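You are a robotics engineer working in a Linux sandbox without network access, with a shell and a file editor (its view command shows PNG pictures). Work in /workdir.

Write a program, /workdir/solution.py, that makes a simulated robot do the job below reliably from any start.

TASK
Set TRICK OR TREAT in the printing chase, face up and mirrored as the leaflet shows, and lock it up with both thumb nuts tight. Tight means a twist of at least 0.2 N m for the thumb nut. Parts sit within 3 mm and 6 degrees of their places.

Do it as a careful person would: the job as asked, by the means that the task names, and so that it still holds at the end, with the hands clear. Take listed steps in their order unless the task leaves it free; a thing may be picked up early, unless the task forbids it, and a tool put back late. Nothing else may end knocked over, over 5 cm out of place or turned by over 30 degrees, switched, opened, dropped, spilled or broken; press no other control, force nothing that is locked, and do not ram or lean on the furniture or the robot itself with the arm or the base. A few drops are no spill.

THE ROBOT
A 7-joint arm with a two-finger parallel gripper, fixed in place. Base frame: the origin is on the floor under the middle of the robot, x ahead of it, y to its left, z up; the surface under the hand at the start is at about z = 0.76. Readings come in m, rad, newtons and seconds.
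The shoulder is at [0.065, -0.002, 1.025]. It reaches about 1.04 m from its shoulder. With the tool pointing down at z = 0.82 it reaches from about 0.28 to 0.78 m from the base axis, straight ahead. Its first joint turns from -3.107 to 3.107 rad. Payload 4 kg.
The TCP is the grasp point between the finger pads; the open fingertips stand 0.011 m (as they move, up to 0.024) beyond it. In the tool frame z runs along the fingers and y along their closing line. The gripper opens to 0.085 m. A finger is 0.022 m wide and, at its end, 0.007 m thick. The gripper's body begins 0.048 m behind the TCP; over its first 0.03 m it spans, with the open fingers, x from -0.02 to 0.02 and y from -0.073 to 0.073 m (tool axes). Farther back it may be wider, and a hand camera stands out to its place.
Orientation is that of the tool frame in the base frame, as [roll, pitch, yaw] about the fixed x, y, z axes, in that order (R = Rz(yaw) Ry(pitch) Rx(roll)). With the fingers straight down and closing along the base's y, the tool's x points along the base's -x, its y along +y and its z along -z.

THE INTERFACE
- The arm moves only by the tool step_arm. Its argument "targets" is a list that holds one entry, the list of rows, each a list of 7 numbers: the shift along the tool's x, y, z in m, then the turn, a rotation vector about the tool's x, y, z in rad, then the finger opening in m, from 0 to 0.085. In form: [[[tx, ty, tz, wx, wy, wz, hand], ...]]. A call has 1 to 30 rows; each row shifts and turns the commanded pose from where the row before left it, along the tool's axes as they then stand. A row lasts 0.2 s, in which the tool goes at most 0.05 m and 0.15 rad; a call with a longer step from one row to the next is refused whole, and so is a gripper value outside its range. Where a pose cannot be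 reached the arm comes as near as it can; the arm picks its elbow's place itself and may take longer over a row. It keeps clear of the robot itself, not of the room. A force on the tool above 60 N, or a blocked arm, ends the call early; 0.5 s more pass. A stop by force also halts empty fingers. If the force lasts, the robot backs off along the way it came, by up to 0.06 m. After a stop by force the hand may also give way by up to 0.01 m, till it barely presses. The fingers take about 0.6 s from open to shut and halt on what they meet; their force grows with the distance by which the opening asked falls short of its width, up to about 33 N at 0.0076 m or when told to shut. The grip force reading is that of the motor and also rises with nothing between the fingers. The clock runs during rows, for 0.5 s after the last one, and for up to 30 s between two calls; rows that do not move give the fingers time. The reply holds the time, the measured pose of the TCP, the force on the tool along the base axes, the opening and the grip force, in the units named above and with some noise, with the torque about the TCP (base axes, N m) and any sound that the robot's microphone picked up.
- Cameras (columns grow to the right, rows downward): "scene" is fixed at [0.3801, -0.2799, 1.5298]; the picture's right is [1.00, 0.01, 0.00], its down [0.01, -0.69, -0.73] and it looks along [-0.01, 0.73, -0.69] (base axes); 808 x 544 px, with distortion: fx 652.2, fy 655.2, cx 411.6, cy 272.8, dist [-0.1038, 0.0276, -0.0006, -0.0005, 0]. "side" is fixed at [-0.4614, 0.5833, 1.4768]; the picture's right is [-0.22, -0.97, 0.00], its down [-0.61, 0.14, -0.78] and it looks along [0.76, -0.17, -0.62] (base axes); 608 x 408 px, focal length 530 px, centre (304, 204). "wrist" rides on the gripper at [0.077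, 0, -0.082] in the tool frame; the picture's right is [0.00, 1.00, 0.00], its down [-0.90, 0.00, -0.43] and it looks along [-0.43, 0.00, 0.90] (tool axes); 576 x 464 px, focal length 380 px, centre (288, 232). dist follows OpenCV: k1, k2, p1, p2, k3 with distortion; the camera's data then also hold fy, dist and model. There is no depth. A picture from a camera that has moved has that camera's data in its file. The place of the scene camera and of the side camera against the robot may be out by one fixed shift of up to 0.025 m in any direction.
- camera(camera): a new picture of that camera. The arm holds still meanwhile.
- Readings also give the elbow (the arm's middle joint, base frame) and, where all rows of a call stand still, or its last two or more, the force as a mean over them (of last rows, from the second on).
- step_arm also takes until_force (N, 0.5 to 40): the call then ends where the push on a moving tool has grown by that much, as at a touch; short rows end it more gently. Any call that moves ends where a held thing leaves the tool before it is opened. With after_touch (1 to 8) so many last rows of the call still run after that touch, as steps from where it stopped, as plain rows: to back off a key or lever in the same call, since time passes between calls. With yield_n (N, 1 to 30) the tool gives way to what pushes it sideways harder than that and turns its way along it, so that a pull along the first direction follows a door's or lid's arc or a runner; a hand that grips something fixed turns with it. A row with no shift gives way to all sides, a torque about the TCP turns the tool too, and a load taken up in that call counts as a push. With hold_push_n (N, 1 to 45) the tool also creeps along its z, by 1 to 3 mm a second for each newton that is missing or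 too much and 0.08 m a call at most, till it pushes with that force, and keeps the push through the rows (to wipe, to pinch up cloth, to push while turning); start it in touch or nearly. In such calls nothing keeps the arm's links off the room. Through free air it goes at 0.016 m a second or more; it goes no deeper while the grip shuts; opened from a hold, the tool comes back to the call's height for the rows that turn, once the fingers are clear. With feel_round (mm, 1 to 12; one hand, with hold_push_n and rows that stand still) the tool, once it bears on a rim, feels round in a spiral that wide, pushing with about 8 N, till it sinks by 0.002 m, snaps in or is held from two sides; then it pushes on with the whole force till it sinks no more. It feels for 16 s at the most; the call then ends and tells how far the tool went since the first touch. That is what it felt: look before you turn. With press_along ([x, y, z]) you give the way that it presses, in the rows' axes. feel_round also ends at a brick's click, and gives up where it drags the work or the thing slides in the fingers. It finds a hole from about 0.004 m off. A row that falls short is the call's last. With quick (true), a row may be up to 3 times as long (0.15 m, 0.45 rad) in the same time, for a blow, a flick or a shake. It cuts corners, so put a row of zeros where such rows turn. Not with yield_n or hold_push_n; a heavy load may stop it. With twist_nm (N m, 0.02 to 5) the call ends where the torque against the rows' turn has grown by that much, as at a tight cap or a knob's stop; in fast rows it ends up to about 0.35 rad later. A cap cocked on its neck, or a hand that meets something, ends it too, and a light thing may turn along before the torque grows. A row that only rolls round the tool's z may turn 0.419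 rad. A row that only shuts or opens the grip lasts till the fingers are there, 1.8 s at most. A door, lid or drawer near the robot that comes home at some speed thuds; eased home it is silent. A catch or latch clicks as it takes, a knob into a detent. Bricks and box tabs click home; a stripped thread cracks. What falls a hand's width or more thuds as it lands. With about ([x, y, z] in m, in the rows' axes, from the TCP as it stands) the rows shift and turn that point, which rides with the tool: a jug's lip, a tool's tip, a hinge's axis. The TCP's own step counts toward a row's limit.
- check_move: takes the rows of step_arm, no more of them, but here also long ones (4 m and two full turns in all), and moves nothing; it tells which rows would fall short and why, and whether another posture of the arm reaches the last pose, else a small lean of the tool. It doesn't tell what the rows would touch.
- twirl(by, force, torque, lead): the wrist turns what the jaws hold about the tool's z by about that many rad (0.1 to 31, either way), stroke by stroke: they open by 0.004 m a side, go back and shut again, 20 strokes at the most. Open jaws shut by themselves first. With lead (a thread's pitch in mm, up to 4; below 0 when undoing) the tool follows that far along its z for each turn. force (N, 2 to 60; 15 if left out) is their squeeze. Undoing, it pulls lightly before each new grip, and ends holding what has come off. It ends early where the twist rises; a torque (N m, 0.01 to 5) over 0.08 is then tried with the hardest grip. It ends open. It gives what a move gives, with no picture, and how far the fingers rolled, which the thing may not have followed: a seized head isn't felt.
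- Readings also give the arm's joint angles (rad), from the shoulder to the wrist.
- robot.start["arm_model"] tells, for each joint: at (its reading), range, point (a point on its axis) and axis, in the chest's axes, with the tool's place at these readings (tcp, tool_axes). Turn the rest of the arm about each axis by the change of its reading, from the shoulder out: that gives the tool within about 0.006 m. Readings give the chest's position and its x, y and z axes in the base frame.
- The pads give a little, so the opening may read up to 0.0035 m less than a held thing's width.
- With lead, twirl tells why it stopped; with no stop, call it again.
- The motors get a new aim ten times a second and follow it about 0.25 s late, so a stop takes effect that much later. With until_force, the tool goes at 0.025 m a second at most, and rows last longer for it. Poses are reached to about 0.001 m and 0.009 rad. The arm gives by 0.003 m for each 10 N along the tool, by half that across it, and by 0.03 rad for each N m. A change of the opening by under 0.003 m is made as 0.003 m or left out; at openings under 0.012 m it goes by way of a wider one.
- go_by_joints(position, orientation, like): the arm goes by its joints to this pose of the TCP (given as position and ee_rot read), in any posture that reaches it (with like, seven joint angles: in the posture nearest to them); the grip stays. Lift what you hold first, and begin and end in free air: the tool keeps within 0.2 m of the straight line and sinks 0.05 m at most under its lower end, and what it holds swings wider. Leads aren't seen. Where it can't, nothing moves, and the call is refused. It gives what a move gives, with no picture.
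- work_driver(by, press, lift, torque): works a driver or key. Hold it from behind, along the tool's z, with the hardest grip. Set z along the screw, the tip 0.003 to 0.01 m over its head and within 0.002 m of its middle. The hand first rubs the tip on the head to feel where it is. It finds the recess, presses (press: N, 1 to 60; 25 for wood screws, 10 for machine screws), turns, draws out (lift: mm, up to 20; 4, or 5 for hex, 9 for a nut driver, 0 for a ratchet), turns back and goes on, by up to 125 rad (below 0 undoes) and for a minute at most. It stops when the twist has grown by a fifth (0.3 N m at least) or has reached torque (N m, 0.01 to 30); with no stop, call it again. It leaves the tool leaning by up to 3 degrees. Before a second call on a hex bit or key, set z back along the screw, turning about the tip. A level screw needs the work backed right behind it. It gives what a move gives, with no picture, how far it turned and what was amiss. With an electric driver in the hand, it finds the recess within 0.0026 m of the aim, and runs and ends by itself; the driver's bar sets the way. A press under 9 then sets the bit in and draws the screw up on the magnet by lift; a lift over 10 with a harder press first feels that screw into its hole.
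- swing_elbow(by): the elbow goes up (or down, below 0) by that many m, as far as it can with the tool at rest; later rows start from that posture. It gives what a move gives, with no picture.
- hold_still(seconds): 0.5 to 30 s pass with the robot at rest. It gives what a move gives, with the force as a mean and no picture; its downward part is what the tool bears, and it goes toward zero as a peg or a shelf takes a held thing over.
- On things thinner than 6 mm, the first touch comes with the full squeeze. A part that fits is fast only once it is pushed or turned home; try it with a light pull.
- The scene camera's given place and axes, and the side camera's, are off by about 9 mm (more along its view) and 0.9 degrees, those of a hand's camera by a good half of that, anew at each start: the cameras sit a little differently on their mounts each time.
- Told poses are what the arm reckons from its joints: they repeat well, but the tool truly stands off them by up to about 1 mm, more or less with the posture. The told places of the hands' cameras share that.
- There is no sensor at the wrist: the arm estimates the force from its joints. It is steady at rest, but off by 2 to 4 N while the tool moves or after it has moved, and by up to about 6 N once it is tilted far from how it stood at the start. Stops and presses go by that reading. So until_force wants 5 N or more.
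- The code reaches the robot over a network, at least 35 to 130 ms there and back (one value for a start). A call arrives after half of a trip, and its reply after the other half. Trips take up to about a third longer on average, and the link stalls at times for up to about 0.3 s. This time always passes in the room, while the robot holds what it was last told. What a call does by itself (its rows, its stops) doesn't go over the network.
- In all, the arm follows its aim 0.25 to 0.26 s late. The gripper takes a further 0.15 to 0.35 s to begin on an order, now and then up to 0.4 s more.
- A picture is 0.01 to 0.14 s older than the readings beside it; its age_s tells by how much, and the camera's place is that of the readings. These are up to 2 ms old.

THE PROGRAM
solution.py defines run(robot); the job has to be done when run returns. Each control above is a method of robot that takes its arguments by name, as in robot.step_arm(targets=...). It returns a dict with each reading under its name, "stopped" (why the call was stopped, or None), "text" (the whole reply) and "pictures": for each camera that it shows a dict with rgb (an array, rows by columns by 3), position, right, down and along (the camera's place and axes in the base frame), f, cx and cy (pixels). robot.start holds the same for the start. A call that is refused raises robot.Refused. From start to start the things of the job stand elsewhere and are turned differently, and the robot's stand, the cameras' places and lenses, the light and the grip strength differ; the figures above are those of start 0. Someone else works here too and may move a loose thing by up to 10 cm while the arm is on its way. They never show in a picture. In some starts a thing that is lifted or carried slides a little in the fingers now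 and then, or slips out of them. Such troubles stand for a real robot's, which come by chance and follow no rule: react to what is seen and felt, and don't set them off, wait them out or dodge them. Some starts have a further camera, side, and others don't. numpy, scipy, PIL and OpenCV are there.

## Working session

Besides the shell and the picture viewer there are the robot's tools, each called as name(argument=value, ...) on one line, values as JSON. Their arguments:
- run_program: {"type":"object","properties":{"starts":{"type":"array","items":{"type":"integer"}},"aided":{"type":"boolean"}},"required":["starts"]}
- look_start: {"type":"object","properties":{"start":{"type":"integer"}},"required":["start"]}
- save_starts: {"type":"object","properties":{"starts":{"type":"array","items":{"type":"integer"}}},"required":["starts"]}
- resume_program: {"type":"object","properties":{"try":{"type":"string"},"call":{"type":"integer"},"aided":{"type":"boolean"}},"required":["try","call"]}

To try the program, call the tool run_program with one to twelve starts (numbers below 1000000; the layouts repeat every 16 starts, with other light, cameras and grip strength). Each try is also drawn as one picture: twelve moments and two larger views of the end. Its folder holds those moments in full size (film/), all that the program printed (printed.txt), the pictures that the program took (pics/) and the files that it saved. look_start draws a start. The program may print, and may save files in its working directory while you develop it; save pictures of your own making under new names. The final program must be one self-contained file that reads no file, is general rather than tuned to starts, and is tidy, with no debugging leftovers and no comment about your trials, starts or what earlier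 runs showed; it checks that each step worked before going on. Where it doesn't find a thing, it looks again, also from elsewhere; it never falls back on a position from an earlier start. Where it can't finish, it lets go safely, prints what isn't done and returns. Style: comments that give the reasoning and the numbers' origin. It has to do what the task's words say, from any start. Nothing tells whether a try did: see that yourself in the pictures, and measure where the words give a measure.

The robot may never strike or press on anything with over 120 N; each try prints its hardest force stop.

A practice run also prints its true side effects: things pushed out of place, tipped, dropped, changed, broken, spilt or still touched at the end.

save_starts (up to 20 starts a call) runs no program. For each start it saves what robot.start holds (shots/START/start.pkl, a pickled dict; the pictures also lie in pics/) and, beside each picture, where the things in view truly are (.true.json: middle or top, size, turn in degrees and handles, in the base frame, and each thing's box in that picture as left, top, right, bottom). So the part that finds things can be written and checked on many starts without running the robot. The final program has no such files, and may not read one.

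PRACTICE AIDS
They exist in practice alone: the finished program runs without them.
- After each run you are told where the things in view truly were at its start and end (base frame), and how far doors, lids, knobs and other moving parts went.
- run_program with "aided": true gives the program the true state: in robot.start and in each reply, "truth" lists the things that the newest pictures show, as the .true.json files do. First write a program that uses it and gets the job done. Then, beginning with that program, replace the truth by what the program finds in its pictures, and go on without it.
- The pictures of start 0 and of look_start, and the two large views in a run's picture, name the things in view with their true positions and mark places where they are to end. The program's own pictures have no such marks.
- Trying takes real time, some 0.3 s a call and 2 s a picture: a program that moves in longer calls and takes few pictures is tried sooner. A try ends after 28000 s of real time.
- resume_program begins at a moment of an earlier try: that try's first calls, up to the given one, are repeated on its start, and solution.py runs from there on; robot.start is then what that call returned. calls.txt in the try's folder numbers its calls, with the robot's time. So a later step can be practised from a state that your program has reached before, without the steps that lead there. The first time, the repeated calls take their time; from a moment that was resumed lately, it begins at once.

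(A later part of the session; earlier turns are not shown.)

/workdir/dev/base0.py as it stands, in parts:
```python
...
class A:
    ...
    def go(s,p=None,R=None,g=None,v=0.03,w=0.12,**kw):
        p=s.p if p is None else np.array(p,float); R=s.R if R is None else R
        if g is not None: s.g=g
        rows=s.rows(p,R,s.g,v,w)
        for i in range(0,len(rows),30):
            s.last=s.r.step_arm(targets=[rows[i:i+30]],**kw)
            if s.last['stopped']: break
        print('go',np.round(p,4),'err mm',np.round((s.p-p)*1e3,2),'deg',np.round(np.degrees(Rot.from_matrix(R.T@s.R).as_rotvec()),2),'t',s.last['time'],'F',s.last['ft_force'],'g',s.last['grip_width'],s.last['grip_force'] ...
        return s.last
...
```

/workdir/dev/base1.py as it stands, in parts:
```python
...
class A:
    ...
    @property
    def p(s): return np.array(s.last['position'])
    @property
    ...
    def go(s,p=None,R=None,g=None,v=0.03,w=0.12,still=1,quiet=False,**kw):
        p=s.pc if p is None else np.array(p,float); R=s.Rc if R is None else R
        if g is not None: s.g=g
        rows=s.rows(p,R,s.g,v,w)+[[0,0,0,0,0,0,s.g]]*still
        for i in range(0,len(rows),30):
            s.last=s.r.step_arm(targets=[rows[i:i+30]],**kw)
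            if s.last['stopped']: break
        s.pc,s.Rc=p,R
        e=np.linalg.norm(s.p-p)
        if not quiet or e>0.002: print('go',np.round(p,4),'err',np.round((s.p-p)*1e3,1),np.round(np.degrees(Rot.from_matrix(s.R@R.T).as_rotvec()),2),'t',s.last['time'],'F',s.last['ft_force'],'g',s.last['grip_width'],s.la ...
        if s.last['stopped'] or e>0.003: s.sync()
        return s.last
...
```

View /workdir/view/a.png

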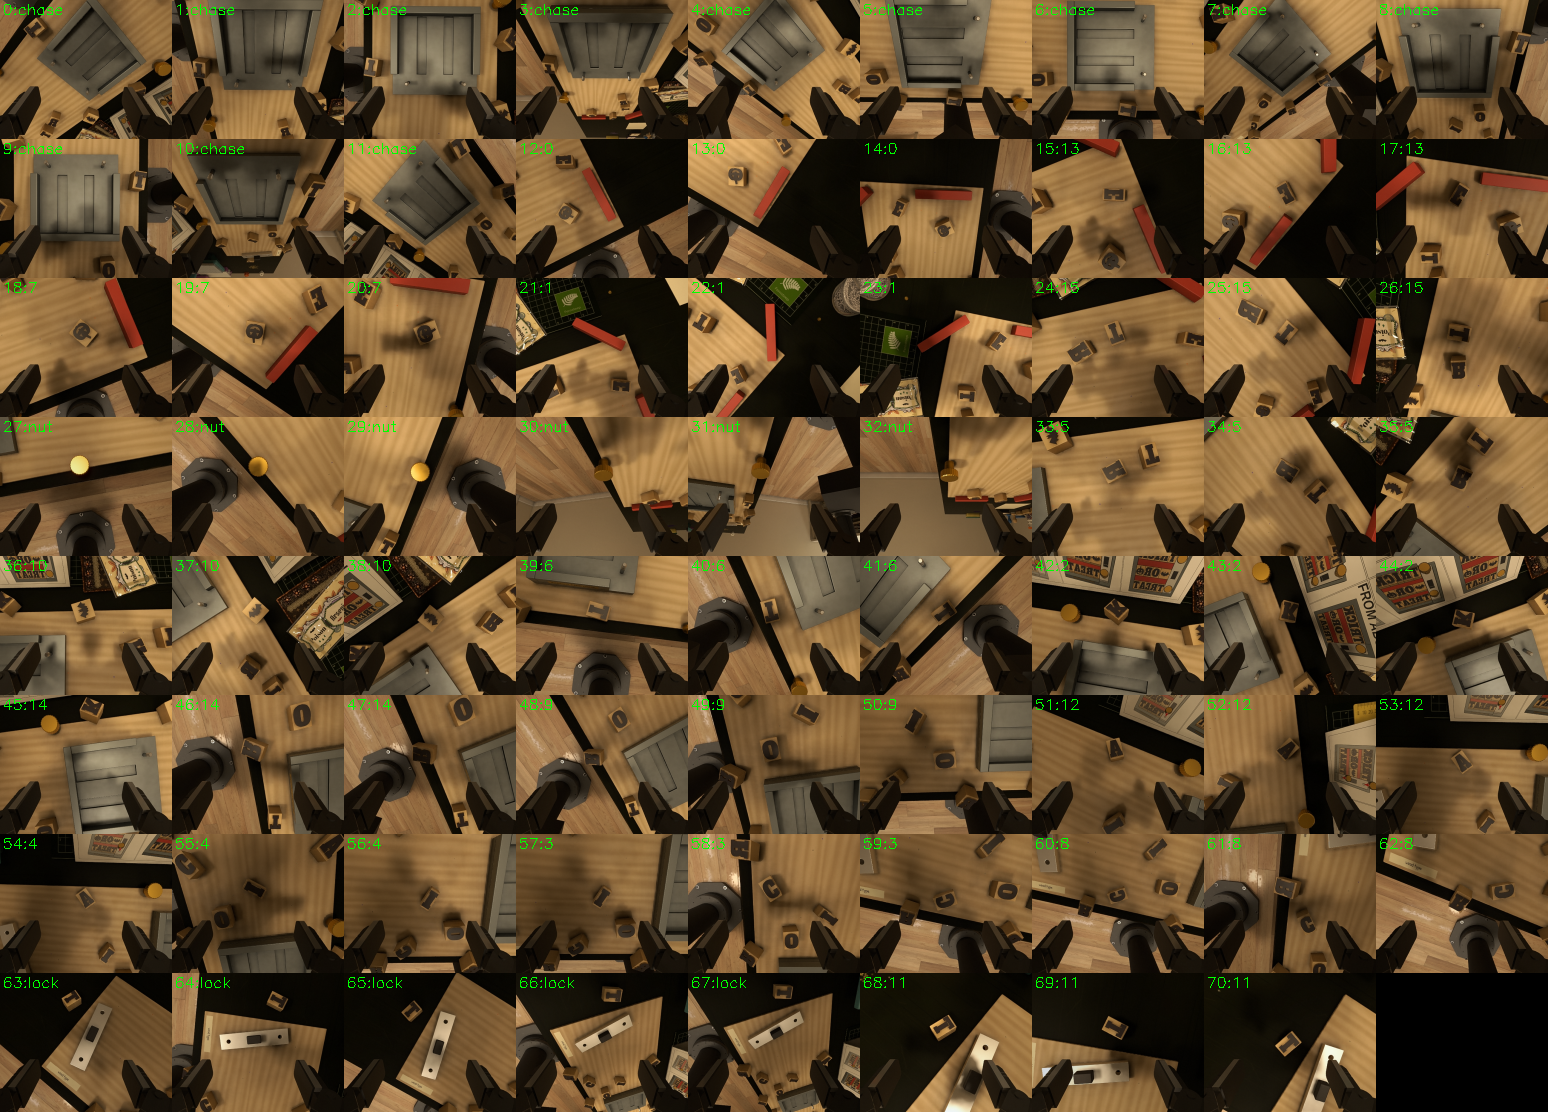

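```bash
cd /workdir; cat > dev/meas.py <<'E'
"""offline measuring tools"""
import numpy as np, cv2, pickle
from scipy.spatial.transform import Rotation as Rot
from scipy.optimize import least_squares
from scipy.ndimage import map_coordinates
def rv(w): return Rot.from_rotvec(w).as_matrix()
class V:
    def __init__(s,c):
        s.rgb=c['rgb']; s.p0=np.array(c['position']); s.R0=Rot.from_matrix(np.array([c['right'],c['down'],c['along']]).T).as_matrix()
        s.f=c['f']; s.c=np.array([c['cx'],c['cy']],float)
        s.im=cv2.GaussianBlur(np.sqrt(s.rgb.astype(np.float32)+4)*16,(0,0),0.6)
        s.set(np.zeros(9))
    def set(s,h):
        s.p=s.p0+s.R0@h[:3]; s.R=s.R0@rv(h[3:6]); s.ff=s.f+h[6]; s.cc=s.c+h[7:9]
    def proj(s,P):
        Q=(P-s.p)@s.R
        return Q[...,:2]/Q[...,2:]*s.ff+s.cc
    def samp(s,uv):
        m=uv.astype(np.float32); sh=m.shape[:-1]; m=m.reshape(sh[0],-1,2)
        return cv2.remap(s.im,m[...,0],m[...,1],cv2.INTER_CUBIC,borderMode=cv2.BORDER_REPLICATE).reshape(*sh,3)
    def edges(s,P,T,K):
        uv=s.proj(P); t=s.proj(P+T*1e-4)-uv; t/=np.linalg.norm(t,axis=1)[:,None]+1e-12; n=np.c_[-t[:,1],t[:,0]]
        o=np.arange(-K-1,K+1.01,0.5)
        pr=s.samp(uv[:,None,None]+o[None,:,None,None]*n[:,None,None]+np.arange(-2,3)[None,None,:,None]*t[:,None,None]).mean(2)
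        g=np.linalg.norm(pr[:,2:]-pr[:,:-2],axis=2); o=o[1:-1]
        pk=(g[:,1:-1]>=g[:,2:])&(g[:,1:-1]>g[:,:-2])
        k=np.argmax(pk*np.minimum(g[:,1:-1],25)*np.exp(-0.5*(o[1:-1]/(0.7*K))**2),1)+1; i=np.arange(len(k))
        a,b,c=g[i,k-1],g[i,k],g[i,k+1]; d=o[k]+0.5*np.clip(0.5*(a-c)/(a-2*b+c-1e-9),-1,1)
        ok=(b>4)&pk[i,k-1]&(uv[:,0]>4)&(uv[:,0]<571)&(uv[:,1]>4)&(uv[:,1]<459)
        ok&=~((uv[:,1]>280)&((uv[:,0]<145)|(uv[:,0]>400)))
        return uv+d[:,None]*n,n,ok
def hidden(P,eye,boxes,eps=3e-4):
    out=np.zeros(len(P),bool); d=eye-P
    for lo,hi in boxes:
        with np.errstate(all='ignore'):
            a=(np.array(lo)+eps-P)/d; b=(np.array(hi)-eps-P)/d
        out|=np.maximum(np.minimum(a,b).max(1),0)<np.maximum(a,b).min(1)
    return out
def seg(a,b,n):
    a,b=np.array(a,float),np.array(b,float); s=(np.arange(n)+.5)/n*0.9+0.05
    return a+s[:,None]*(b-a),np.tile((b-a)/np.linalg.norm(b-a),(n,1))
def circ(c,r,n):
    t=np.arange(n)*2*np.pi/n
    return np.array(c)+r*np.c_[np.cos(t),np.sin(t),0*t],np.c_[-np.sin(t),np.cos(t),0*t]
def cylsil(c,r,z0,z1,eye,n):
    d=eye[:2]-np.array(c); a=np.arctan2(d[1],d[0]); b=np.arccos(min(1,r/np.linalg.norm(d)))
    return [seg([c[0]+r*np.cos(a+s*b),c[1]+r*np.sin(a+s*b),z0],[c[0]+r*np.cos(a+s*b),c[1]+r*np.sin(a+s*b),z1],n) for s in (1,-1)]
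def draw(v,P,k=3,box=None,col=(0,255,0)):
    uv=v.proj(P); im=(255*(v.rgb[:,:,::-1]/255.)**0.7).astype(np.uint8)
    if box is None:
        c=uv.mean(0); h=int(np.abs(uv-c).max()+10); box=(int(c[0]-h),int(c[1]-h),2*h,2*h)
    M=np.array([[k,0,-k*box[0]],[0,k,-k*box[1]]],float)
    im=cv2.warpAffine(im,M,(int(box[2]*k),int(box[3]*k)),flags=cv2.INTER_CUBIC)
    for q in (uv-box[:2])*k:
        if np.abs(q).max()<1e4: cv2.circle(im,(int(q[0]*16),int(q[1]*16)),12,col,-1,cv2.LINE_AA,4)
    return im
E
cat > dev/m_chase.py <<'E'
import sys; sys.path.insert(0,'dev')
from meas import *
L,T=pickle.load(open('runs/005_start0/explore3.pkl','rb'))
VS=[V(r['pictures']['wrist']) for r in L[:12]]
names='W t h b xr xw g0 g1 gx0 gx1 sx sy sr sh Wb'.split()
d0=np.array([62.7,12,12,8,140,101,15.3,32.4,1,101.6,116,47,3,19,74.7])*1e-3
def model(d,eye):
    W,t,h,b,xr,xw,g0,g1,gx0,gx1,sx,sy,sr,sh,Wb=d
    E=[seg([-t,-W-t,h],[-t,W+t,h],24),seg([0,-W,h],[0,W,h],24),seg([xr,-Wb,0],[xr,Wb,0],24),seg([xr,-Wb,-b],[xr,Wb,-b],24),seg([-t,-Wb,-b],[-t,Wb,-b],24),seg([0,-W,0],[0,W,0],20)]
    for s in (1,-1):
        E+=[seg([0,s*W,h],[xw,s*W,h],20),seg([0,s*W,0],[xw,s*W,0],20),seg([-t,s*(W+t),h],[xw,s*(W+t),h],20),seg([xw,s*W,h],[xw,s*(W+t),h],4),seg([xw+.005,s*Wb,0],[xr,s*Wb,0],8),seg([-t,s*Wb,-b],[xr,s*Wb,-b],20)]
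        E+=[seg([gx0,s*g,0],[gx1,s*g,0],20) for g in (g0,g1)]+[seg([gx1,s*g0,0],[gx1,s*g1,0],5)]
        E+=[circ([sx,s*sy,sh],sr*.85,10)]+cylsil([sx,s*sy],sr,0.001,sh-.001,eye,6)
    B=[([-t,-W-t,-b],[xr,W+t,0]),([-t,-W-t,-b],[0,W+t,h]),([-t,W,-b],[xw,W+t,h]),([-t,-W-t,-b],[xw,-W,h])]
    return np.vstack([e[0] for e in E]),np.vstack([e[1] for e in E]),B,np.concatenate([[i]*len(e[0]) for i,e in enumerate(E)])
R0=rv([0,0,-np.pi/4])
x=np.r_[np.zeros(9),np.array([0.342,0.452,0.774])+R0@[-0.064,0,0],0,0,0,d0]
def unpack(x): return x[:9],x[9:12],rv(x[12:15])@R0,x[15:]
for it,K in enumerate([14,14,10,8,6,4,3,2,2,1.5,1.5]):
    h,p,R,d=unpack(x); obs=[]
    for v in VS:
        v.set(h); eye=(v.p-p)@R; P,Tn,B,ids=model(d,eye)
        q,n,ok=v.edges(P@R.T+p,Tn@R.T,K); ok&=~hidden(P,eye,B); obs.append((q,n,ok))
    free=np.ones(len(x),bool)
    if it<5: free[15:]=False
    if it<7: free[6:9]=False
    free[7:9]=False
    def res(z):
        y=x.copy(); y[free]=z; h,p,R,d=unpack(y); out=[]
        for v,(q,n,ok) in zip(VS,obs):
            v.set(h); P=model(d,(v.p-p)@R)[0]; out.append(((v.proj(P@R.T+p)-q)*n).sum(1)[ok])
        return np.r_[np.concatenate(out),(d-d0)*10]
    s=least_squares(res,x[free],loss='cauchy',f_scale=K/4,x_scale='jac',max_nfev=8); x[free]=s.x
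    print(K,np.median(np.abs(s.fun)).round(3),np.round(x[:3]*1e3,2),np.round(np.degrees(x[3:6]),2),x[6:9].round(2),x[9:12].round(4),np.degrees(x[12:15]).round(2))
print(dict(zip(names,(x[15:]*1e3).round(2).tolist())))
h,p,R,d=unpack(x); ims=[]
for v,(q,n,ok) in zip(VS,obs):
    v.set(h); eye=(v.p-p)@R; P,Tn,B,ids=model(d,eye); r=((v.proj(P@R.T+p)-q)*n).sum(1)[ok]; print(np.median(abs(r)).round(2),end=' ')
    ims.append(draw(v,(P@R.T+p)[~hidden(P,eye,B)],k=1.8,box=(60,0,450,400)))
cv2.imwrite('view/a.png',np.vstack([np.hstack([ims[1],ims[3]]),np.hstack([ims[6],ims[10]])]))
np.save('dev/chase_fit.npy',x)
E
time python3 dev/m_chase.py
```

```text
14 4.508 [-2.53  0.48 -2.71] [-0.51  1.27 -1.18] [0. 0. 0.] [0.2938 0.4979 0.7749] [-0.02  0.31  1.33]
14 2.696 [-0.26  4.79 -5.43] [-0.05  1.36 -2.36] [0. 0. 0.] [0.2903 0.4974 0.7761] [0.5  0.3  2.43]
10 1.192 [ 4.68  5.44 -6.07] [-0.09  0.18 -1.09] [0. 0. 0.] [0.2908 0.4986 0.7764] [0.29 0.37 0.79]
8 0.954 [ 4.97  5.41 -5.78] [-0.12  0.08 -0.7 ] [0. 0. 0.] [0.291  0.4989 0.7762] [0.15 0.36 0.39]
6 0.845 [ 4.76  5.21 -5.62] [-0.16  0.15 -0.83] [0. 0. 0.] [0.2908 0.4987 0.7761] [0.19 0.31 0.53]
4 0.715 [ 4.76  5.21 -5.62] [-0.16  0.15 -0.83] [0. 0. 0.] [0.2908 0.4987 0.7761] [0.19 0.31 0.53]
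3 0.646 [ 4.76  5.21 -5.62] [-0.16  0.15 -0.83] [0. 0. 0.] [0.2908 0.4987 0.7761] [0.19 0.31 0.53]
2 0.527 [ 4.75  5.21 -5.61] [-0.16  0.15 -0.83] [0.01 0.   0.  ] [0.2908 0.4987 0.7761] [0.19 0.31 0.52]
2 0.355 [4.66 4.1  2.25] [-0.09  0.12 -0.81] [5.57 0.   0.  ] [0.2934 0.4965 0.7759] [0.23 0.14 0.5 ]
1.5 0.326 [4.66 4.1  2.25] [-0.09  0.12 -0.81] [5.57 0.   0.  ] [0.2934 0.4965 0.7759] [0.23 0.14 0.5 ]
1.5 0.326 [4.66 4.1  2.25] [-0.09  0.12 -0.81] [5.57 0.   0.  ] [0.2934 0.4965 0.7759] [0.23 0.14 0.5 ]
{'W': 59.75, 't': 11.25, 'h': 11.12, 'b': 8.99, 'xr': 133.05, 'xw': 96.27, 'g0': 14.63, 'g1': 30.29, 'gx0': -50.53, 'gx1': 199.14, 'sx': 109.97, 'sy': 45.09, 'sr': 2.9, 'sh': 17.73, 'Wb': 70.58}
0.38 0.4 0.4 0.29 0.21 0.36 0.45 0.29 0.2 0.36 0.38 0.19 
real	0m7.356s
user	0m11.378s
sys	0m0.195s
```

View /workdir/view/a.png

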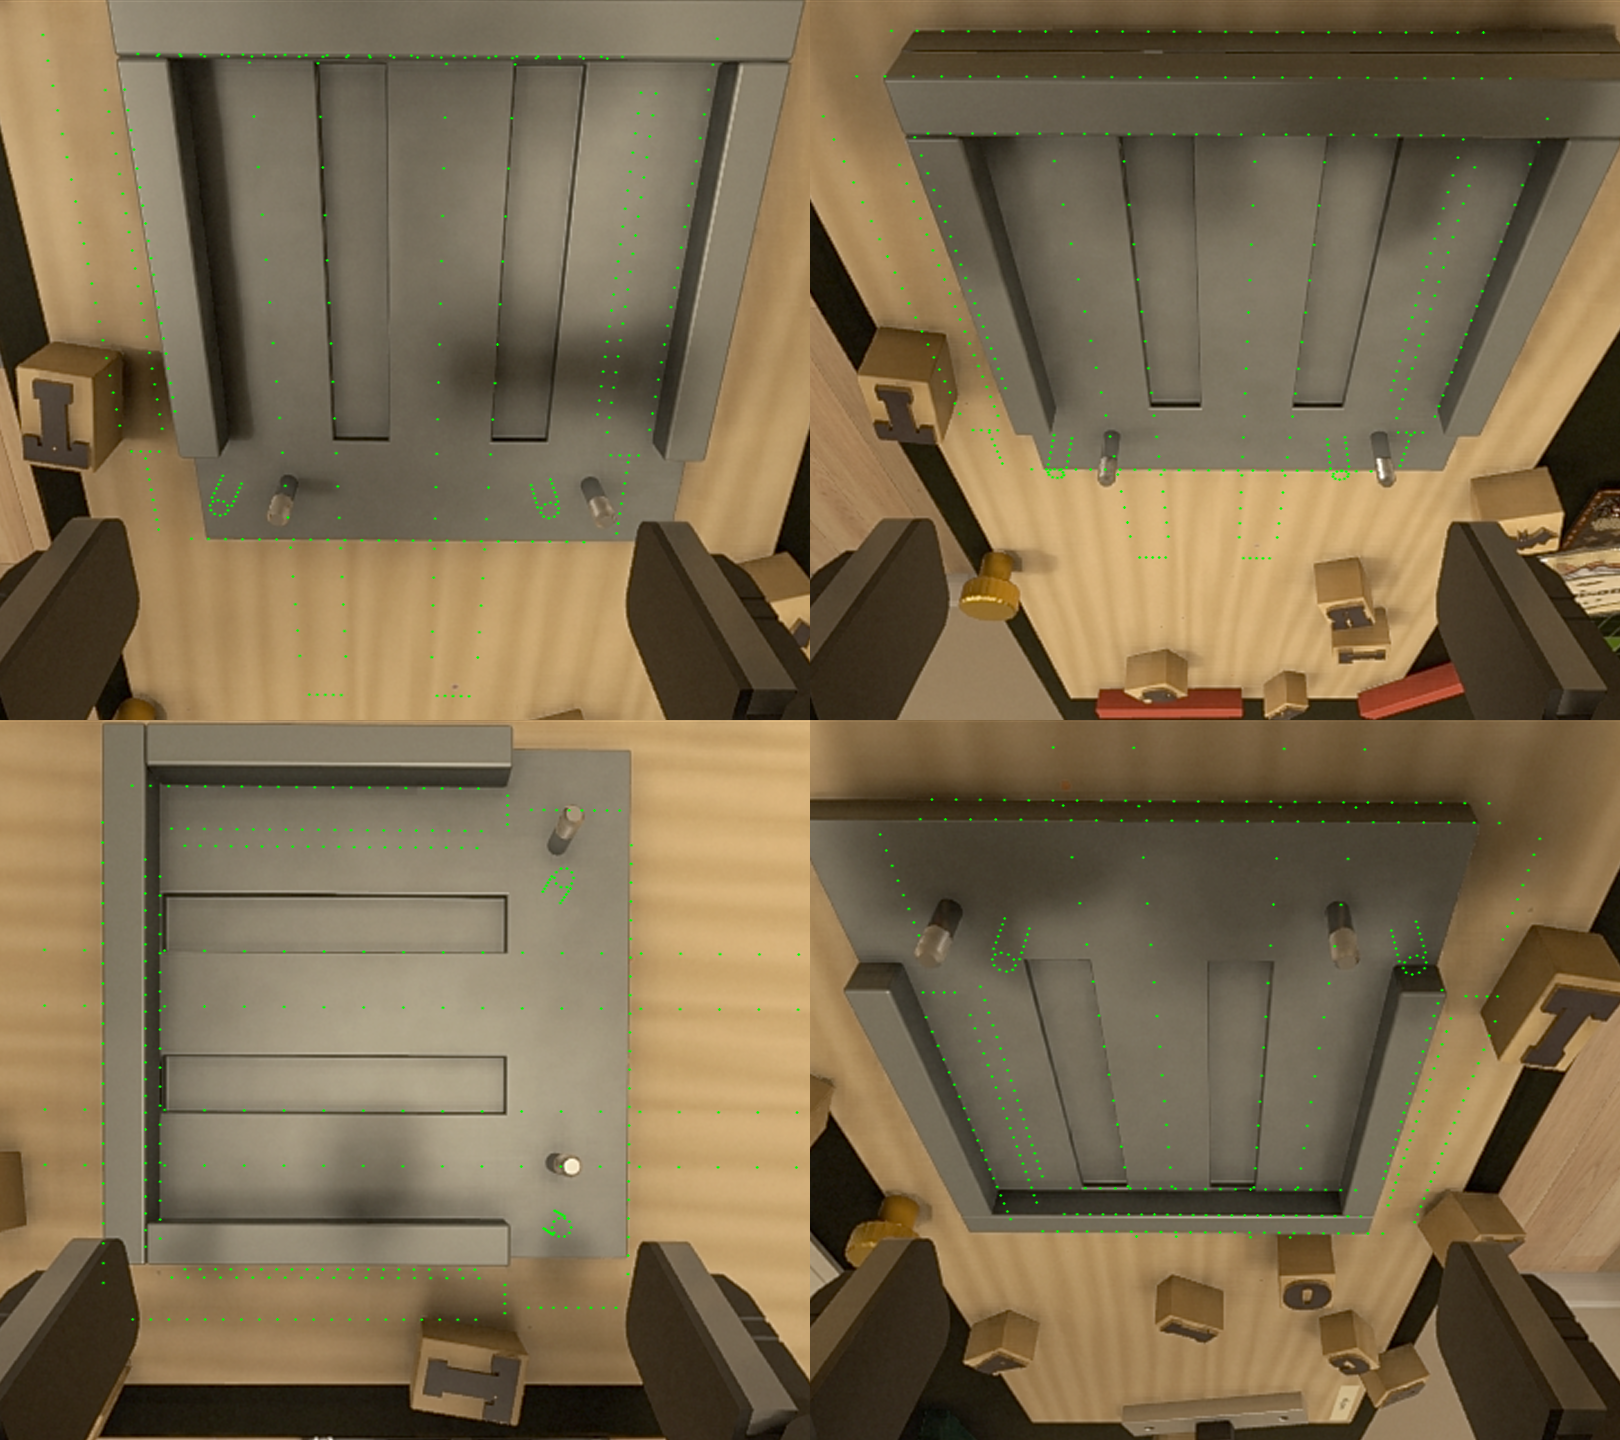

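```bash
cd /workdir; sed -i 's/x=np.r_\[np.zeros(9),np.array(\[0.342,0.452,0.774\])+R0@\[-0.064,0,0\],0,0,0,d0\]/x=np.r_[0.004,0.004,0,0,0,-0.01,0,0,0,np.array([0.2934,0.4965,0.776])+R0@[-0.003,0.016,0],0,0,0,d0]/; s/(d-d0)\*10\]/(d-d0)*100]/; s/max_nfev=8/max_nfev=25/; s/\[14,14,10,8,6,4,3,2,2,1.5,1.5\]/[10,8,6,5,4,4,3,3,2,2,1.5,1.5]/' dev/m_chase.py; time python3 dev/m_chase.py
```

```text
10 0.876 [ 4.65  4.04 -2.71] [-0.34  0.04 -0.04] [0. 0. 0.] [0.3037 0.5103 0.7761] [ 0.52  0.11 -0.29]
8 0.744 [ 4.7   4.08 -2.78] [-0.36  0.06 -0.1 ] [0. 0. 0.] [0.3037 0.5103 0.7762] [ 0.5   0.09 -0.21]
6 0.676 [ 4.71  4.28 -2.73] [-0.31  0.06 -0.08] [0. 0. 0.] [0.3038 0.5102 0.7762] [ 0.4   0.06 -0.22]
5 0.643 [ 4.67  4.37 -2.63] [-0.29  0.06 -0.08] [0. 0. 0.] [0.3038 0.5102 0.7761] [ 0.34  0.08 -0.23]
4 0.616 [ 4.63  4.33 -2.59] [-0.29  0.07 -0.06] [0. 0. 0.] [0.3039 0.5102 0.7761] [ 0.29  0.04 -0.25]
4 0.362 [4.64 4.28 0.67] [-0.2   0.02  0.16] [0. 0. 0.] [0.3046 0.5095 0.7762] [ 0.37  0.22 -0.48]
3 0.409 [4.64 4.28 0.67] [-0.2   0.02  0.16] [0. 0. 0.] [0.3046 0.5095 0.7762] [ 0.37  0.22 -0.48]
3 0.333 [4.66 4.27 1.37] [-0.15  0.04 -0.04] [1.38 0.   0.  ] [0.3046 0.509  0.776 ] [ 0.15  0.04 -0.28]
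2 0.367 [4.66 4.27 1.37] [-0.15  0.04 -0.04] [1.38 0.   0.  ] [0.3046 0.509  0.776 ] [ 0.15  0.04 -0.28]
2 0.323 [4.68 4.27 1.48] [-0.13  0.05 -0.16] [2.55 0.   0.  ] [0.3046 0.5088 0.7758] [ 0.13 -0.03 -0.16]
1.5 0.34 [4.68 4.27 1.48] [-0.13  0.05 -0.16] [2.55 0.   0.  ] [0.3046 0.5088 0.7758] [ 0.13 -0.03 -0.16]
1.5 0.312 [4.76 4.28 1.24] [-0.12  0.03 -0.14] [3.44 0.   0.  ] [0.3046 0.5087 0.7758] [ 0.21 -0.01 -0.18]
{'W': 61.68, 't': 11.18, 'h': 11.42, 'b': 9.05, 'xr': 134.44, 'xw': 98.4, 'g0': 14.52, 'g1': 31.46, 'gx0': 1.65, 'gx1': 99.37, 'sx': 113.45, 'sy': 45.34, 'sr': 2.79, 'sh': 19.07, 'Wb': 72.64}
0.3 0.16 0.26 0.28 0.39 0.43 0.36 0.3 0.23 0.53 0.32 0.34 
real	0m19.010s
user	0m29.255s
sys	0m0.145s
```

View /workdir/view/a.png

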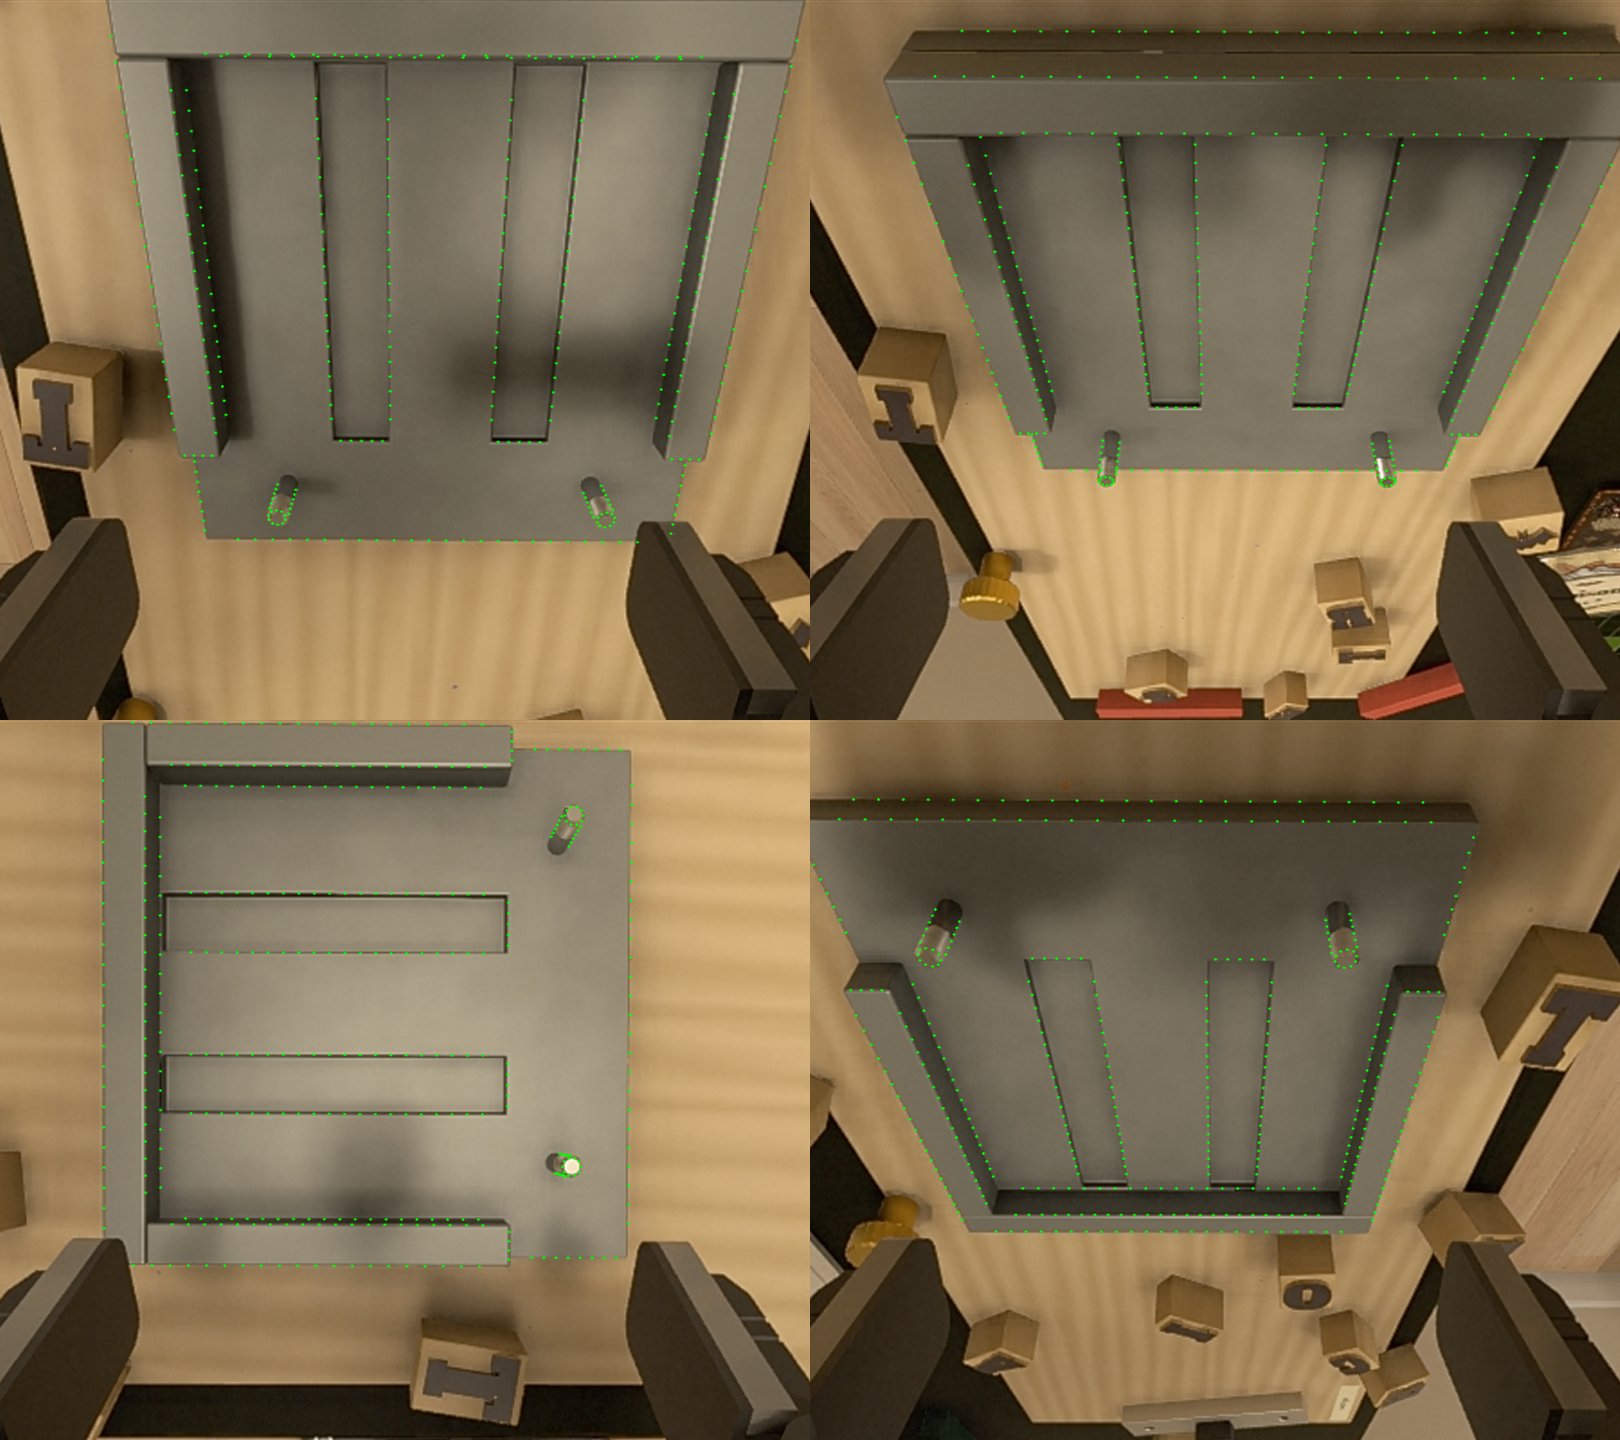

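```bash
cd /workdir; cat >> dev/meas.py <<'E'
def gn(res,x,scale,nprior=0,iters=4,step=None):
    x=x.copy()
    for _ in range(iters):
        r=res(x); J=np.array([(res(x+np.eye(len(x))[i]*1e-6)-r)/1e-6 for i in range(len(x))]).T
        d=np.zeros(len(x))
        for _ in range(8):
            w=1/(1+((r+J@d)/scale)**2)
            if nprior: w[-nprior:]=1
            H=J.T@(J*w[:,None]); d=-np.linalg.solve(H+1e-9*np.eye(len(x)),J.T@(w*r))
        x+=d
    return x,res(x)
E
python3 - <<'E'
s=open('dev/m_chase.py').read()
s=s.replace("s=least_squares(res,x[free],loss='cauchy',f_scale=K/4,x_scale='jac',max_nfev=25); x[free]=s.x","x[free],fun=gn(res,x[free],K/4,len(d0),2)").replace('s.fun','fun')
s=s.replace("if it<7: free[6:9]=False\n    free[7:9]=False","if it<12: free[6:9]=False").replace("[10,8,6,5,4,4,3,3,2,2,1.5,1.5]","[10,8,6,5,4,4,3,3,2,2,1.5,1.5,2,1.5,1.5]")
s=s.replace("print(dict(zip","#").replace("    print(K,","    if it in (11,14): print(dict(zip(names,(x[15:]*1e3).round(2).tolist()))); np.save(f'dev/chase_fit{it}.npy',x)\n    print(K,")
open('dev/m_chase.py','w').write(s)
E
python3 dev/m_chase.py | tail -9
```

```text
2 0.342 [4.82 4.54 0.93] [-0.12  0.02 -0.07] [0. 0. 0.] [0.3044 0.5093 0.776 ] [ 0.24 -0.01 -0.26]
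1.5 0.32 [4.8  4.61 0.64] [-0.11  0.02 -0.07] [0. 0. 0.] [0.3043 0.5093 0.776 ] [ 0.25 -0.03 -0.25]
{'W': 62.39, 't': 11.32, 'h': 11.48, 'b': 9.08, 'xr': 135.9, 'xw': 99.46, 'g0': 14.68, 'g1': 31.81, 'gx0': 0.91, 'gx1': 100.44, 'sx': 114.66, 'sy': 45.83, 'sr': 2.87, 'sh': 19.02, 'Wb': 73.59}
1.5 0.313 [4.79 4.69 0.51] [-0.1   0.03 -0.07] [0. 0. 0.] [0.3043 0.5093 0.776 ] [ 0.26 -0.02 -0.25]
2 0.313 [4.79 4.42 0.83] [-0.16  0.03 -0.12] [3.42 0.09 0.45] [0.3046 0.5088 0.7758] [ 0.22 -0.01 -0.2 ]
1.5 0.302 [4.74 4.4  0.95] [-0.19  0.04 -0.15] [3.9 0.  0.7] [0.3046 0.5087 0.7758] [ 0.22 -0.02 -0.16]
{'W': 61.67, 't': 11.21, 'h': 11.39, 'b': 8.96, 'xr': 134.32, 'xw': 98.3, 'g0': 14.51, 'g1': 31.44, 'gx0': 1.16, 'gx1': 99.28, 'sx': 113.38, 'sy': 45.25, 'sr': 2.85, 'sh': 18.83, 'Wb': 72.59}
1.5 0.295 [4.7  4.41 0.96] [-0.19  0.03 -0.15] [ 4.15 -0.1   0.78] [0.3046 0.5086 0.7757] [ 0.22 -0.01 -0.16]
0.23 0.14 0.21 0.26 0.39 0.4 0.34 0.32 0.2 0.51 0.31 0.33 
```

```bash
cd /workdir; python3 - <<'E'
s=open('dev/m_chase.py').read()
s=s.replace("VS=[V(r['pictures']['wrist']) for r in L[:12]]","L1=pickle.load(open('runs/003_start0/explore1.pkl','rb'))\nVS=[V(r['pictures']['wrist']) for r in L[:12]+L1[11:15]+[L[i] for i in (36,38,39,40,42,43,45,47,48,50)]+[L1[19],L1[20],pickle.load(open('shots/0/start.pkl','rb'))]]")
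s=s.replace("def unpack","x=np.load('dev/chase_fit11.npy')\ndef unpack").replace("[10,8,6,5,4,4,3,3,2,2,1.5,1.5,2,1.5,1.5]","[3,3,3,2,2,2,2,2,2,2,1.5,1.5,2,1.5,1.5]").replace("if it<5: free[15:]=False","").replace("np.save(f'dev/chase_fit{it}.npy',x)","np.save(f'dev/chase_fitb{it}.npy',x)")
open('dev/m_chase2.py','w').write(s)
E
python3 dev/m_chase2.py | tail -8
```

```text
1.5 0.363 [ 4.44  4.88 -0.46] [-0.1   0.16 -0.21] [0. 0. 0.] [0.3041 0.5094 0.7759] [ 0.08 -0.01 -0.07]
{'W': 62.64, 't': 11.31, 'h': 11.83, 'b': 9.29, 'xr': 136.38, 'xw': 99.88, 'g0': 14.79, 'g1': 32.0, 'gx0': 0.71, 'gx1': 100.85, 'sx': 115.21, 'sy': 46.42, 'sr': 2.58, 'sh': 20.11, 'Wb': 73.97}
1.5 0.359 [ 4.47  4.87 -0.48] [-0.1   0.15 -0.21] [0. 0. 0.] [0.3041 0.5094 0.7759] [ 0.09 -0.01 -0.07]
2 0.37 [ 4.44  4.83 -0.31] [-0.03  0.08 -0.22] [-0.44 -0.54 -0.6 ] [0.304  0.5095 0.776 ] [ 0.1  -0.   -0.06]
1.5 0.351 [ 4.46  4.84 -0.3 ] [-0.01  0.07 -0.22] [-0.51 -0.59 -0.73] [0.304  0.5095 0.776 ] [ 0.09 -0.01 -0.07]
{'W': 62.7, 't': 11.33, 'h': 11.78, 'b': 9.25, 'xr': 136.53, 'xw': 99.95, 'g0': 14.8, 'g1': 32.02, 'gx0': 0.68, 'gx1': 100.94, 'sx': 115.32, 'sy': 46.46, 'sr': 2.59, 'sh': 20.14, 'Wb': 74.0}
1.5 0.346 [ 4.5   4.83 -0.33] [-0.    0.06 -0.21] [-0.48 -0.62 -0.78] [0.304  0.5095 0.776 ] [ 0.11 -0.01 -0.07]
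0.3 0.17 0.24 0.33 0.44 0.31 0.44 0.26 0.26 0.61 0.43 0.31 0.28 0.28 0.4 0.43 0.65 0.64 0.45 0.96 0.14 0.55 0.2 0.29 0.5 0.34 0.39 0.97 0.27 
```

```bash
cd /workdir; cat > dev/m_fing.py <<'E'
import sys; sys.path.insert(0,'dev')
from meas import *
L=pickle.load(open('runs/004_start0/explore2.pkl','rb'))[:8]
L3,T=pickle.load(open('runs/005_start0/explore3.pkl','rb'))
M=[]
for r in L3:
    v=V(r['pictures']['wrist']); R=Rot.from_euler('xyz',r['reading']['ee_rot']).as_matrix()
    M.append(np.r_[R.T@(v.p0-r['reading']['position']),Rot.from_matrix(R.T@v.R0).as_rotvec()])
M=np.array(M); print(np.median(M,0),M.std(0)); m=np.median(M,0); print(rv(m[3:]))
h=np.load('dev/chase_fitb11.npy')[:9]
def model(d,g):
    x0,x1,y0,th,tip,ln,yc=d; E=[]
    for s in (1,-1):
        a,b=yc+s*(g/2+y0),yc+s*(g/2+y0+th)
        E+=[seg([x1,a,tip-ln],[x1,a,tip-.002],14),seg([x1,b,tip-ln],[x1,b,tip-.002],14),seg([x0,a,tip-ln*.6],[x0,a,tip-.004],14),seg([x0+.004,a,tip],[x1-.004,a,tip],8),seg([x1,a,tip-ln],[x1,b,tip-ln],5),seg([x1,a,tip],[x1,b,tip],4)]
    return np.vstack([e[0] for e in E]),np.vstack([e[1] for e in E])
ims=[]
for r in L[:7]:
    v=V(r['pictures']['wrist']); v.p0=m[:3]; v.R0=rv(m[3:]); v.set(h); g=r['reading']['grip_width']
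    tip=0.024-0.013*(g/0.085)**2.6
    d0=d=np.array([-.011,.011,0,.007,tip,.0375,0])
    for K in (6,4,3,2,2):
        P,Tn=model(d,g); q,n,ok=v.edges(P,Tn,K); ok[:]=True
        d,f=gn(lambda z:np.r_[((v.proj(model(z,g)[0])-q)*n).sum(1)[ok],(z-d0)*30],d,K/4,7)
    print(g,(d*1e3).round(2),np.median(abs(f)).round(2)); ims.append(draw(v,model(d,g)[0],k=2.7,box=(0,240,576,224)))
cv2.imwrite('view/a.png',np.vstack([ims[0],ims[4]]))
E
python3 dev/m_fing.py
```

```text
[ 7.68354914e-02 -1.12073767e-04 -8.12040408e-02 -3.47565476e-01
 -3.48297582e-01  1.54304056e+00] [0.00026619 0.00019142 0.00022217 0.00129324 0.0016535  0.00095493]
[[-4.79342790e-04 -9.03196917e-01 -4.29226164e-01]
 [ 9.99999818e-01 -2.75653034e-04 -5.36718755e-04]
 [ 3.66445230e-04 -4.29226343e-01  9.03196884e-01]]
0.0853 [-11.03  12.95   0.09   4.97  11.32  39.47  -0.18] 0.23
0.0704 [-10.91  13.33   0.05   4.94  16.58  39.96  -0.13] 0.29
0.0552 [-10.88  13.85   0.2    4.88  20.28  40.66  -0.06] 0.22
0.0403 [-12.21   9.88   0.34   6.78  21.3   34.85  -0.31] 0.09
0.0304 [-12.24   9.83   0.22   6.78  22.3   34.72  -0.31] 0.08
0.0205 [-12.12   9.78   0.08   6.8   22.98  34.68  -0.31] 0.1
0.0124 [-12.21   9.64   0.08   6.8   23.12  34.49  -0.31] 0.11
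```

View /workdir/view/a.png

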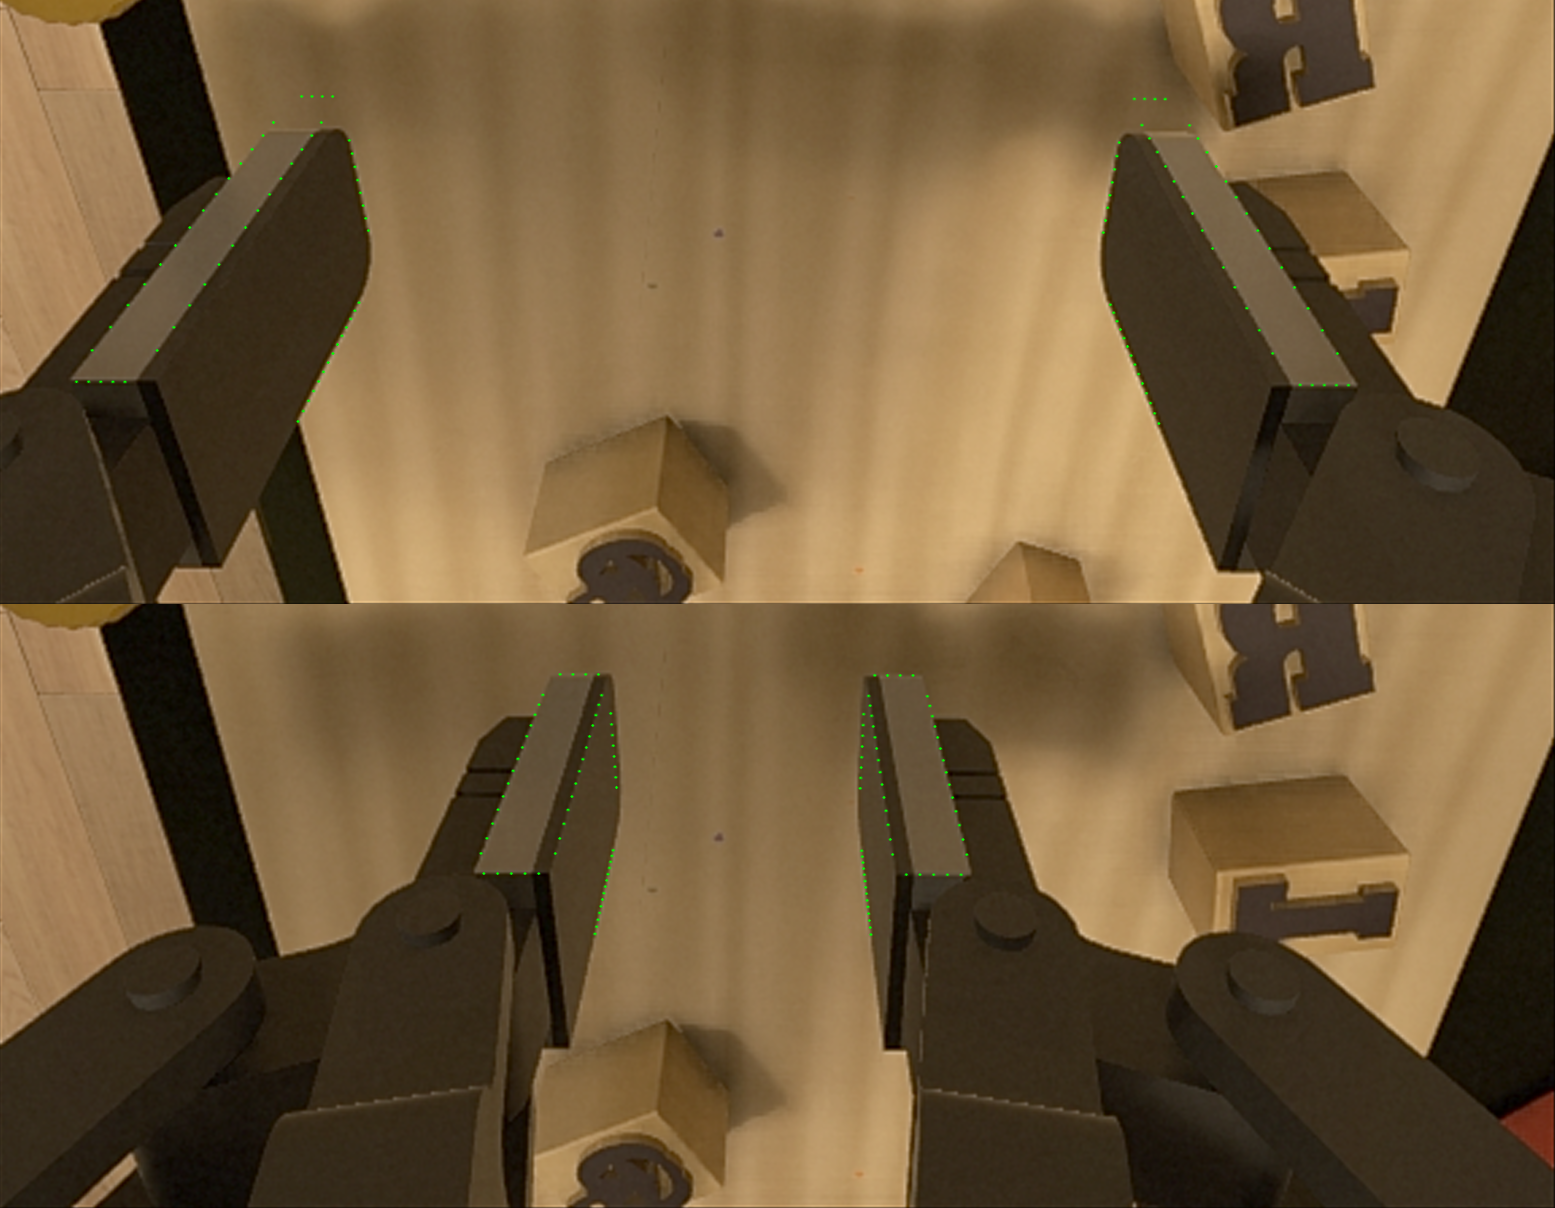

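```bash
cd /workdir; cat > dev/m_fing.py <<'E'
import sys; sys.path.insert(0,'dev')
from meas import *
L=pickle.load(open('runs/004_start0/explore2.pkl','rb'))[:8]
for r in L[:8:2]:
    v=V(r['pictures']['wrist']); R=Rot.from_euler('xyz',r['reading']['ee_rot']).as_matrix()
    print(np.r_[R.T@(v.p0-r['reading']['position']),Rot.from_matrix(R.T@v.R0).as_rotvec()].round(4),v.p0,r['reading']['position'])
m=np.array([ 7.68354914e-02,0,-8.12040408e-02,-3.47565476e-01,-3.48297582e-01,1.54304056e+00])
h0=np.load('dev/chase_fitb11.npy')[:9]
def model(d,g,tip):
    x1,y0,y1,th,ln,dt,x0=d; E=[]
    for s in (1,-1):
        a,c,b=s*(g/2+y0),s*(g/2+y1),s*(g/2+th)
        E+=[seg([x1,c,tip-ln],[x1,c,tip-.005],14),seg([x1,b,tip-ln],[x1,b,tip-.005],14),seg([-x1,a,tip-ln*.55],[-x1,a,tip-.005],14),seg([-x1+.005,a,tip],[x1-.005,a,tip],8),seg([x1,c,tip-ln],[x1,b,tip-ln],5),seg([x1,c,tip-dt],[x1,b,tip-dt],4)]
    return np.vstack([e[0] for e in E]),np.vstack([e[1] for e in E])
L=L[:7]; VS=[V(r['pictures']['wrist']) for r in L]; G=[r['reading']['grip_width'] for r in L]
for v in VS: v.p0=m[:3]; v.R0=rv(m[3:])
x0=x=np.r_[h0[:6],.011,0,.0018,.0068,.0365,.001,0,[.011,.016,.0197,.0222,.0232,.0238,.024]]
for K in (6,4,3,2,2,1.5,1.5):
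    obs=[]
    for v,g,t in zip(VS,G,x[13:]):
        v.set(np.r_[x[:6],0,0,0]); obs.append(v.edges(*model(x[6:13],g,t),K))
    def res(z):
        o=[]
        for v,g,t,(q,n,ok) in zip(VS,G,z[13:],obs):
            v.set(np.r_[z[:6],0,0,0]); o.append(((v.proj(model(z[6:13],g,t)[0])-q)*n).sum(1))
        return np.r_[np.concatenate(o),(z-x0)*30,(z[:3]-x0[:3])@v.R0[2]*1e5]
    x,f=gn(res,x,K/4,len(x)+1)
print(h0[:3]*1e3,np.degrees(h0[3:6]));print(x[:3]*1e3,np.degrees(x[3:6]),(x[6:]*1e3).round(2),np.median(abs(f)))
print(G, v.p, v.R)
cv2.imwrite('view/a.png',np.vstack([draw(VS[i],model(x[6:13],G[i],x[13+i])[0],k=2,box=(0,250,576,180)) for i in (0,4)]))
E
python3 dev/m_fing.py
```

```text
[ 0.0773 -0.     -0.0807 -0.3502 -0.3468  1.5426] [0.4054 0.3752 0.9105] [0.46, 0.3202, 0.83]
[ 0.0773  0.     -0.0806 -0.3502 -0.3468  1.5426] [0.4054 0.3752 0.9104] [0.46, 0.3201, 0.83]
[ 0.0773  0.     -0.0806 -0.3502 -0.3468  1.5426] [0.4054 0.3752 0.9104] [0.46, 0.3201, 0.83]
[ 0.0773  0.     -0.0807 -0.3502 -0.3468  1.5426] [0.4054 0.3752 0.9105] [0.46, 0.3201, 0.83]
[ 4.46574958  4.86628396 -0.47550162] [-0.10334296  0.14968074 -0.21087517]
[ 4.5000147  4.8841832 -0.4670094] [-0.19804748  0.15826558 -0.32091035] [10.88 -0.06  1.49  6.58 37.35  3.17  0.   10.91 16.25 19.9  22.41 23.46
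 24.09 24.26] 0.09264886448423919
[0.0853, 0.0704, 0.0552, 0.0403, 0.0304, 0.0205, 0.0124] [ 0.07262241  0.00449892 -0.08372061] [[ 5.76515955e-03 -9.01693074e-01 -4.32338251e-01]
 [ 9.99983340e-01  5.32233491e-03  2.23424825e-03]
 [ 2.86442792e-04 -4.32343929e-01  9.01708736e-01]]
```

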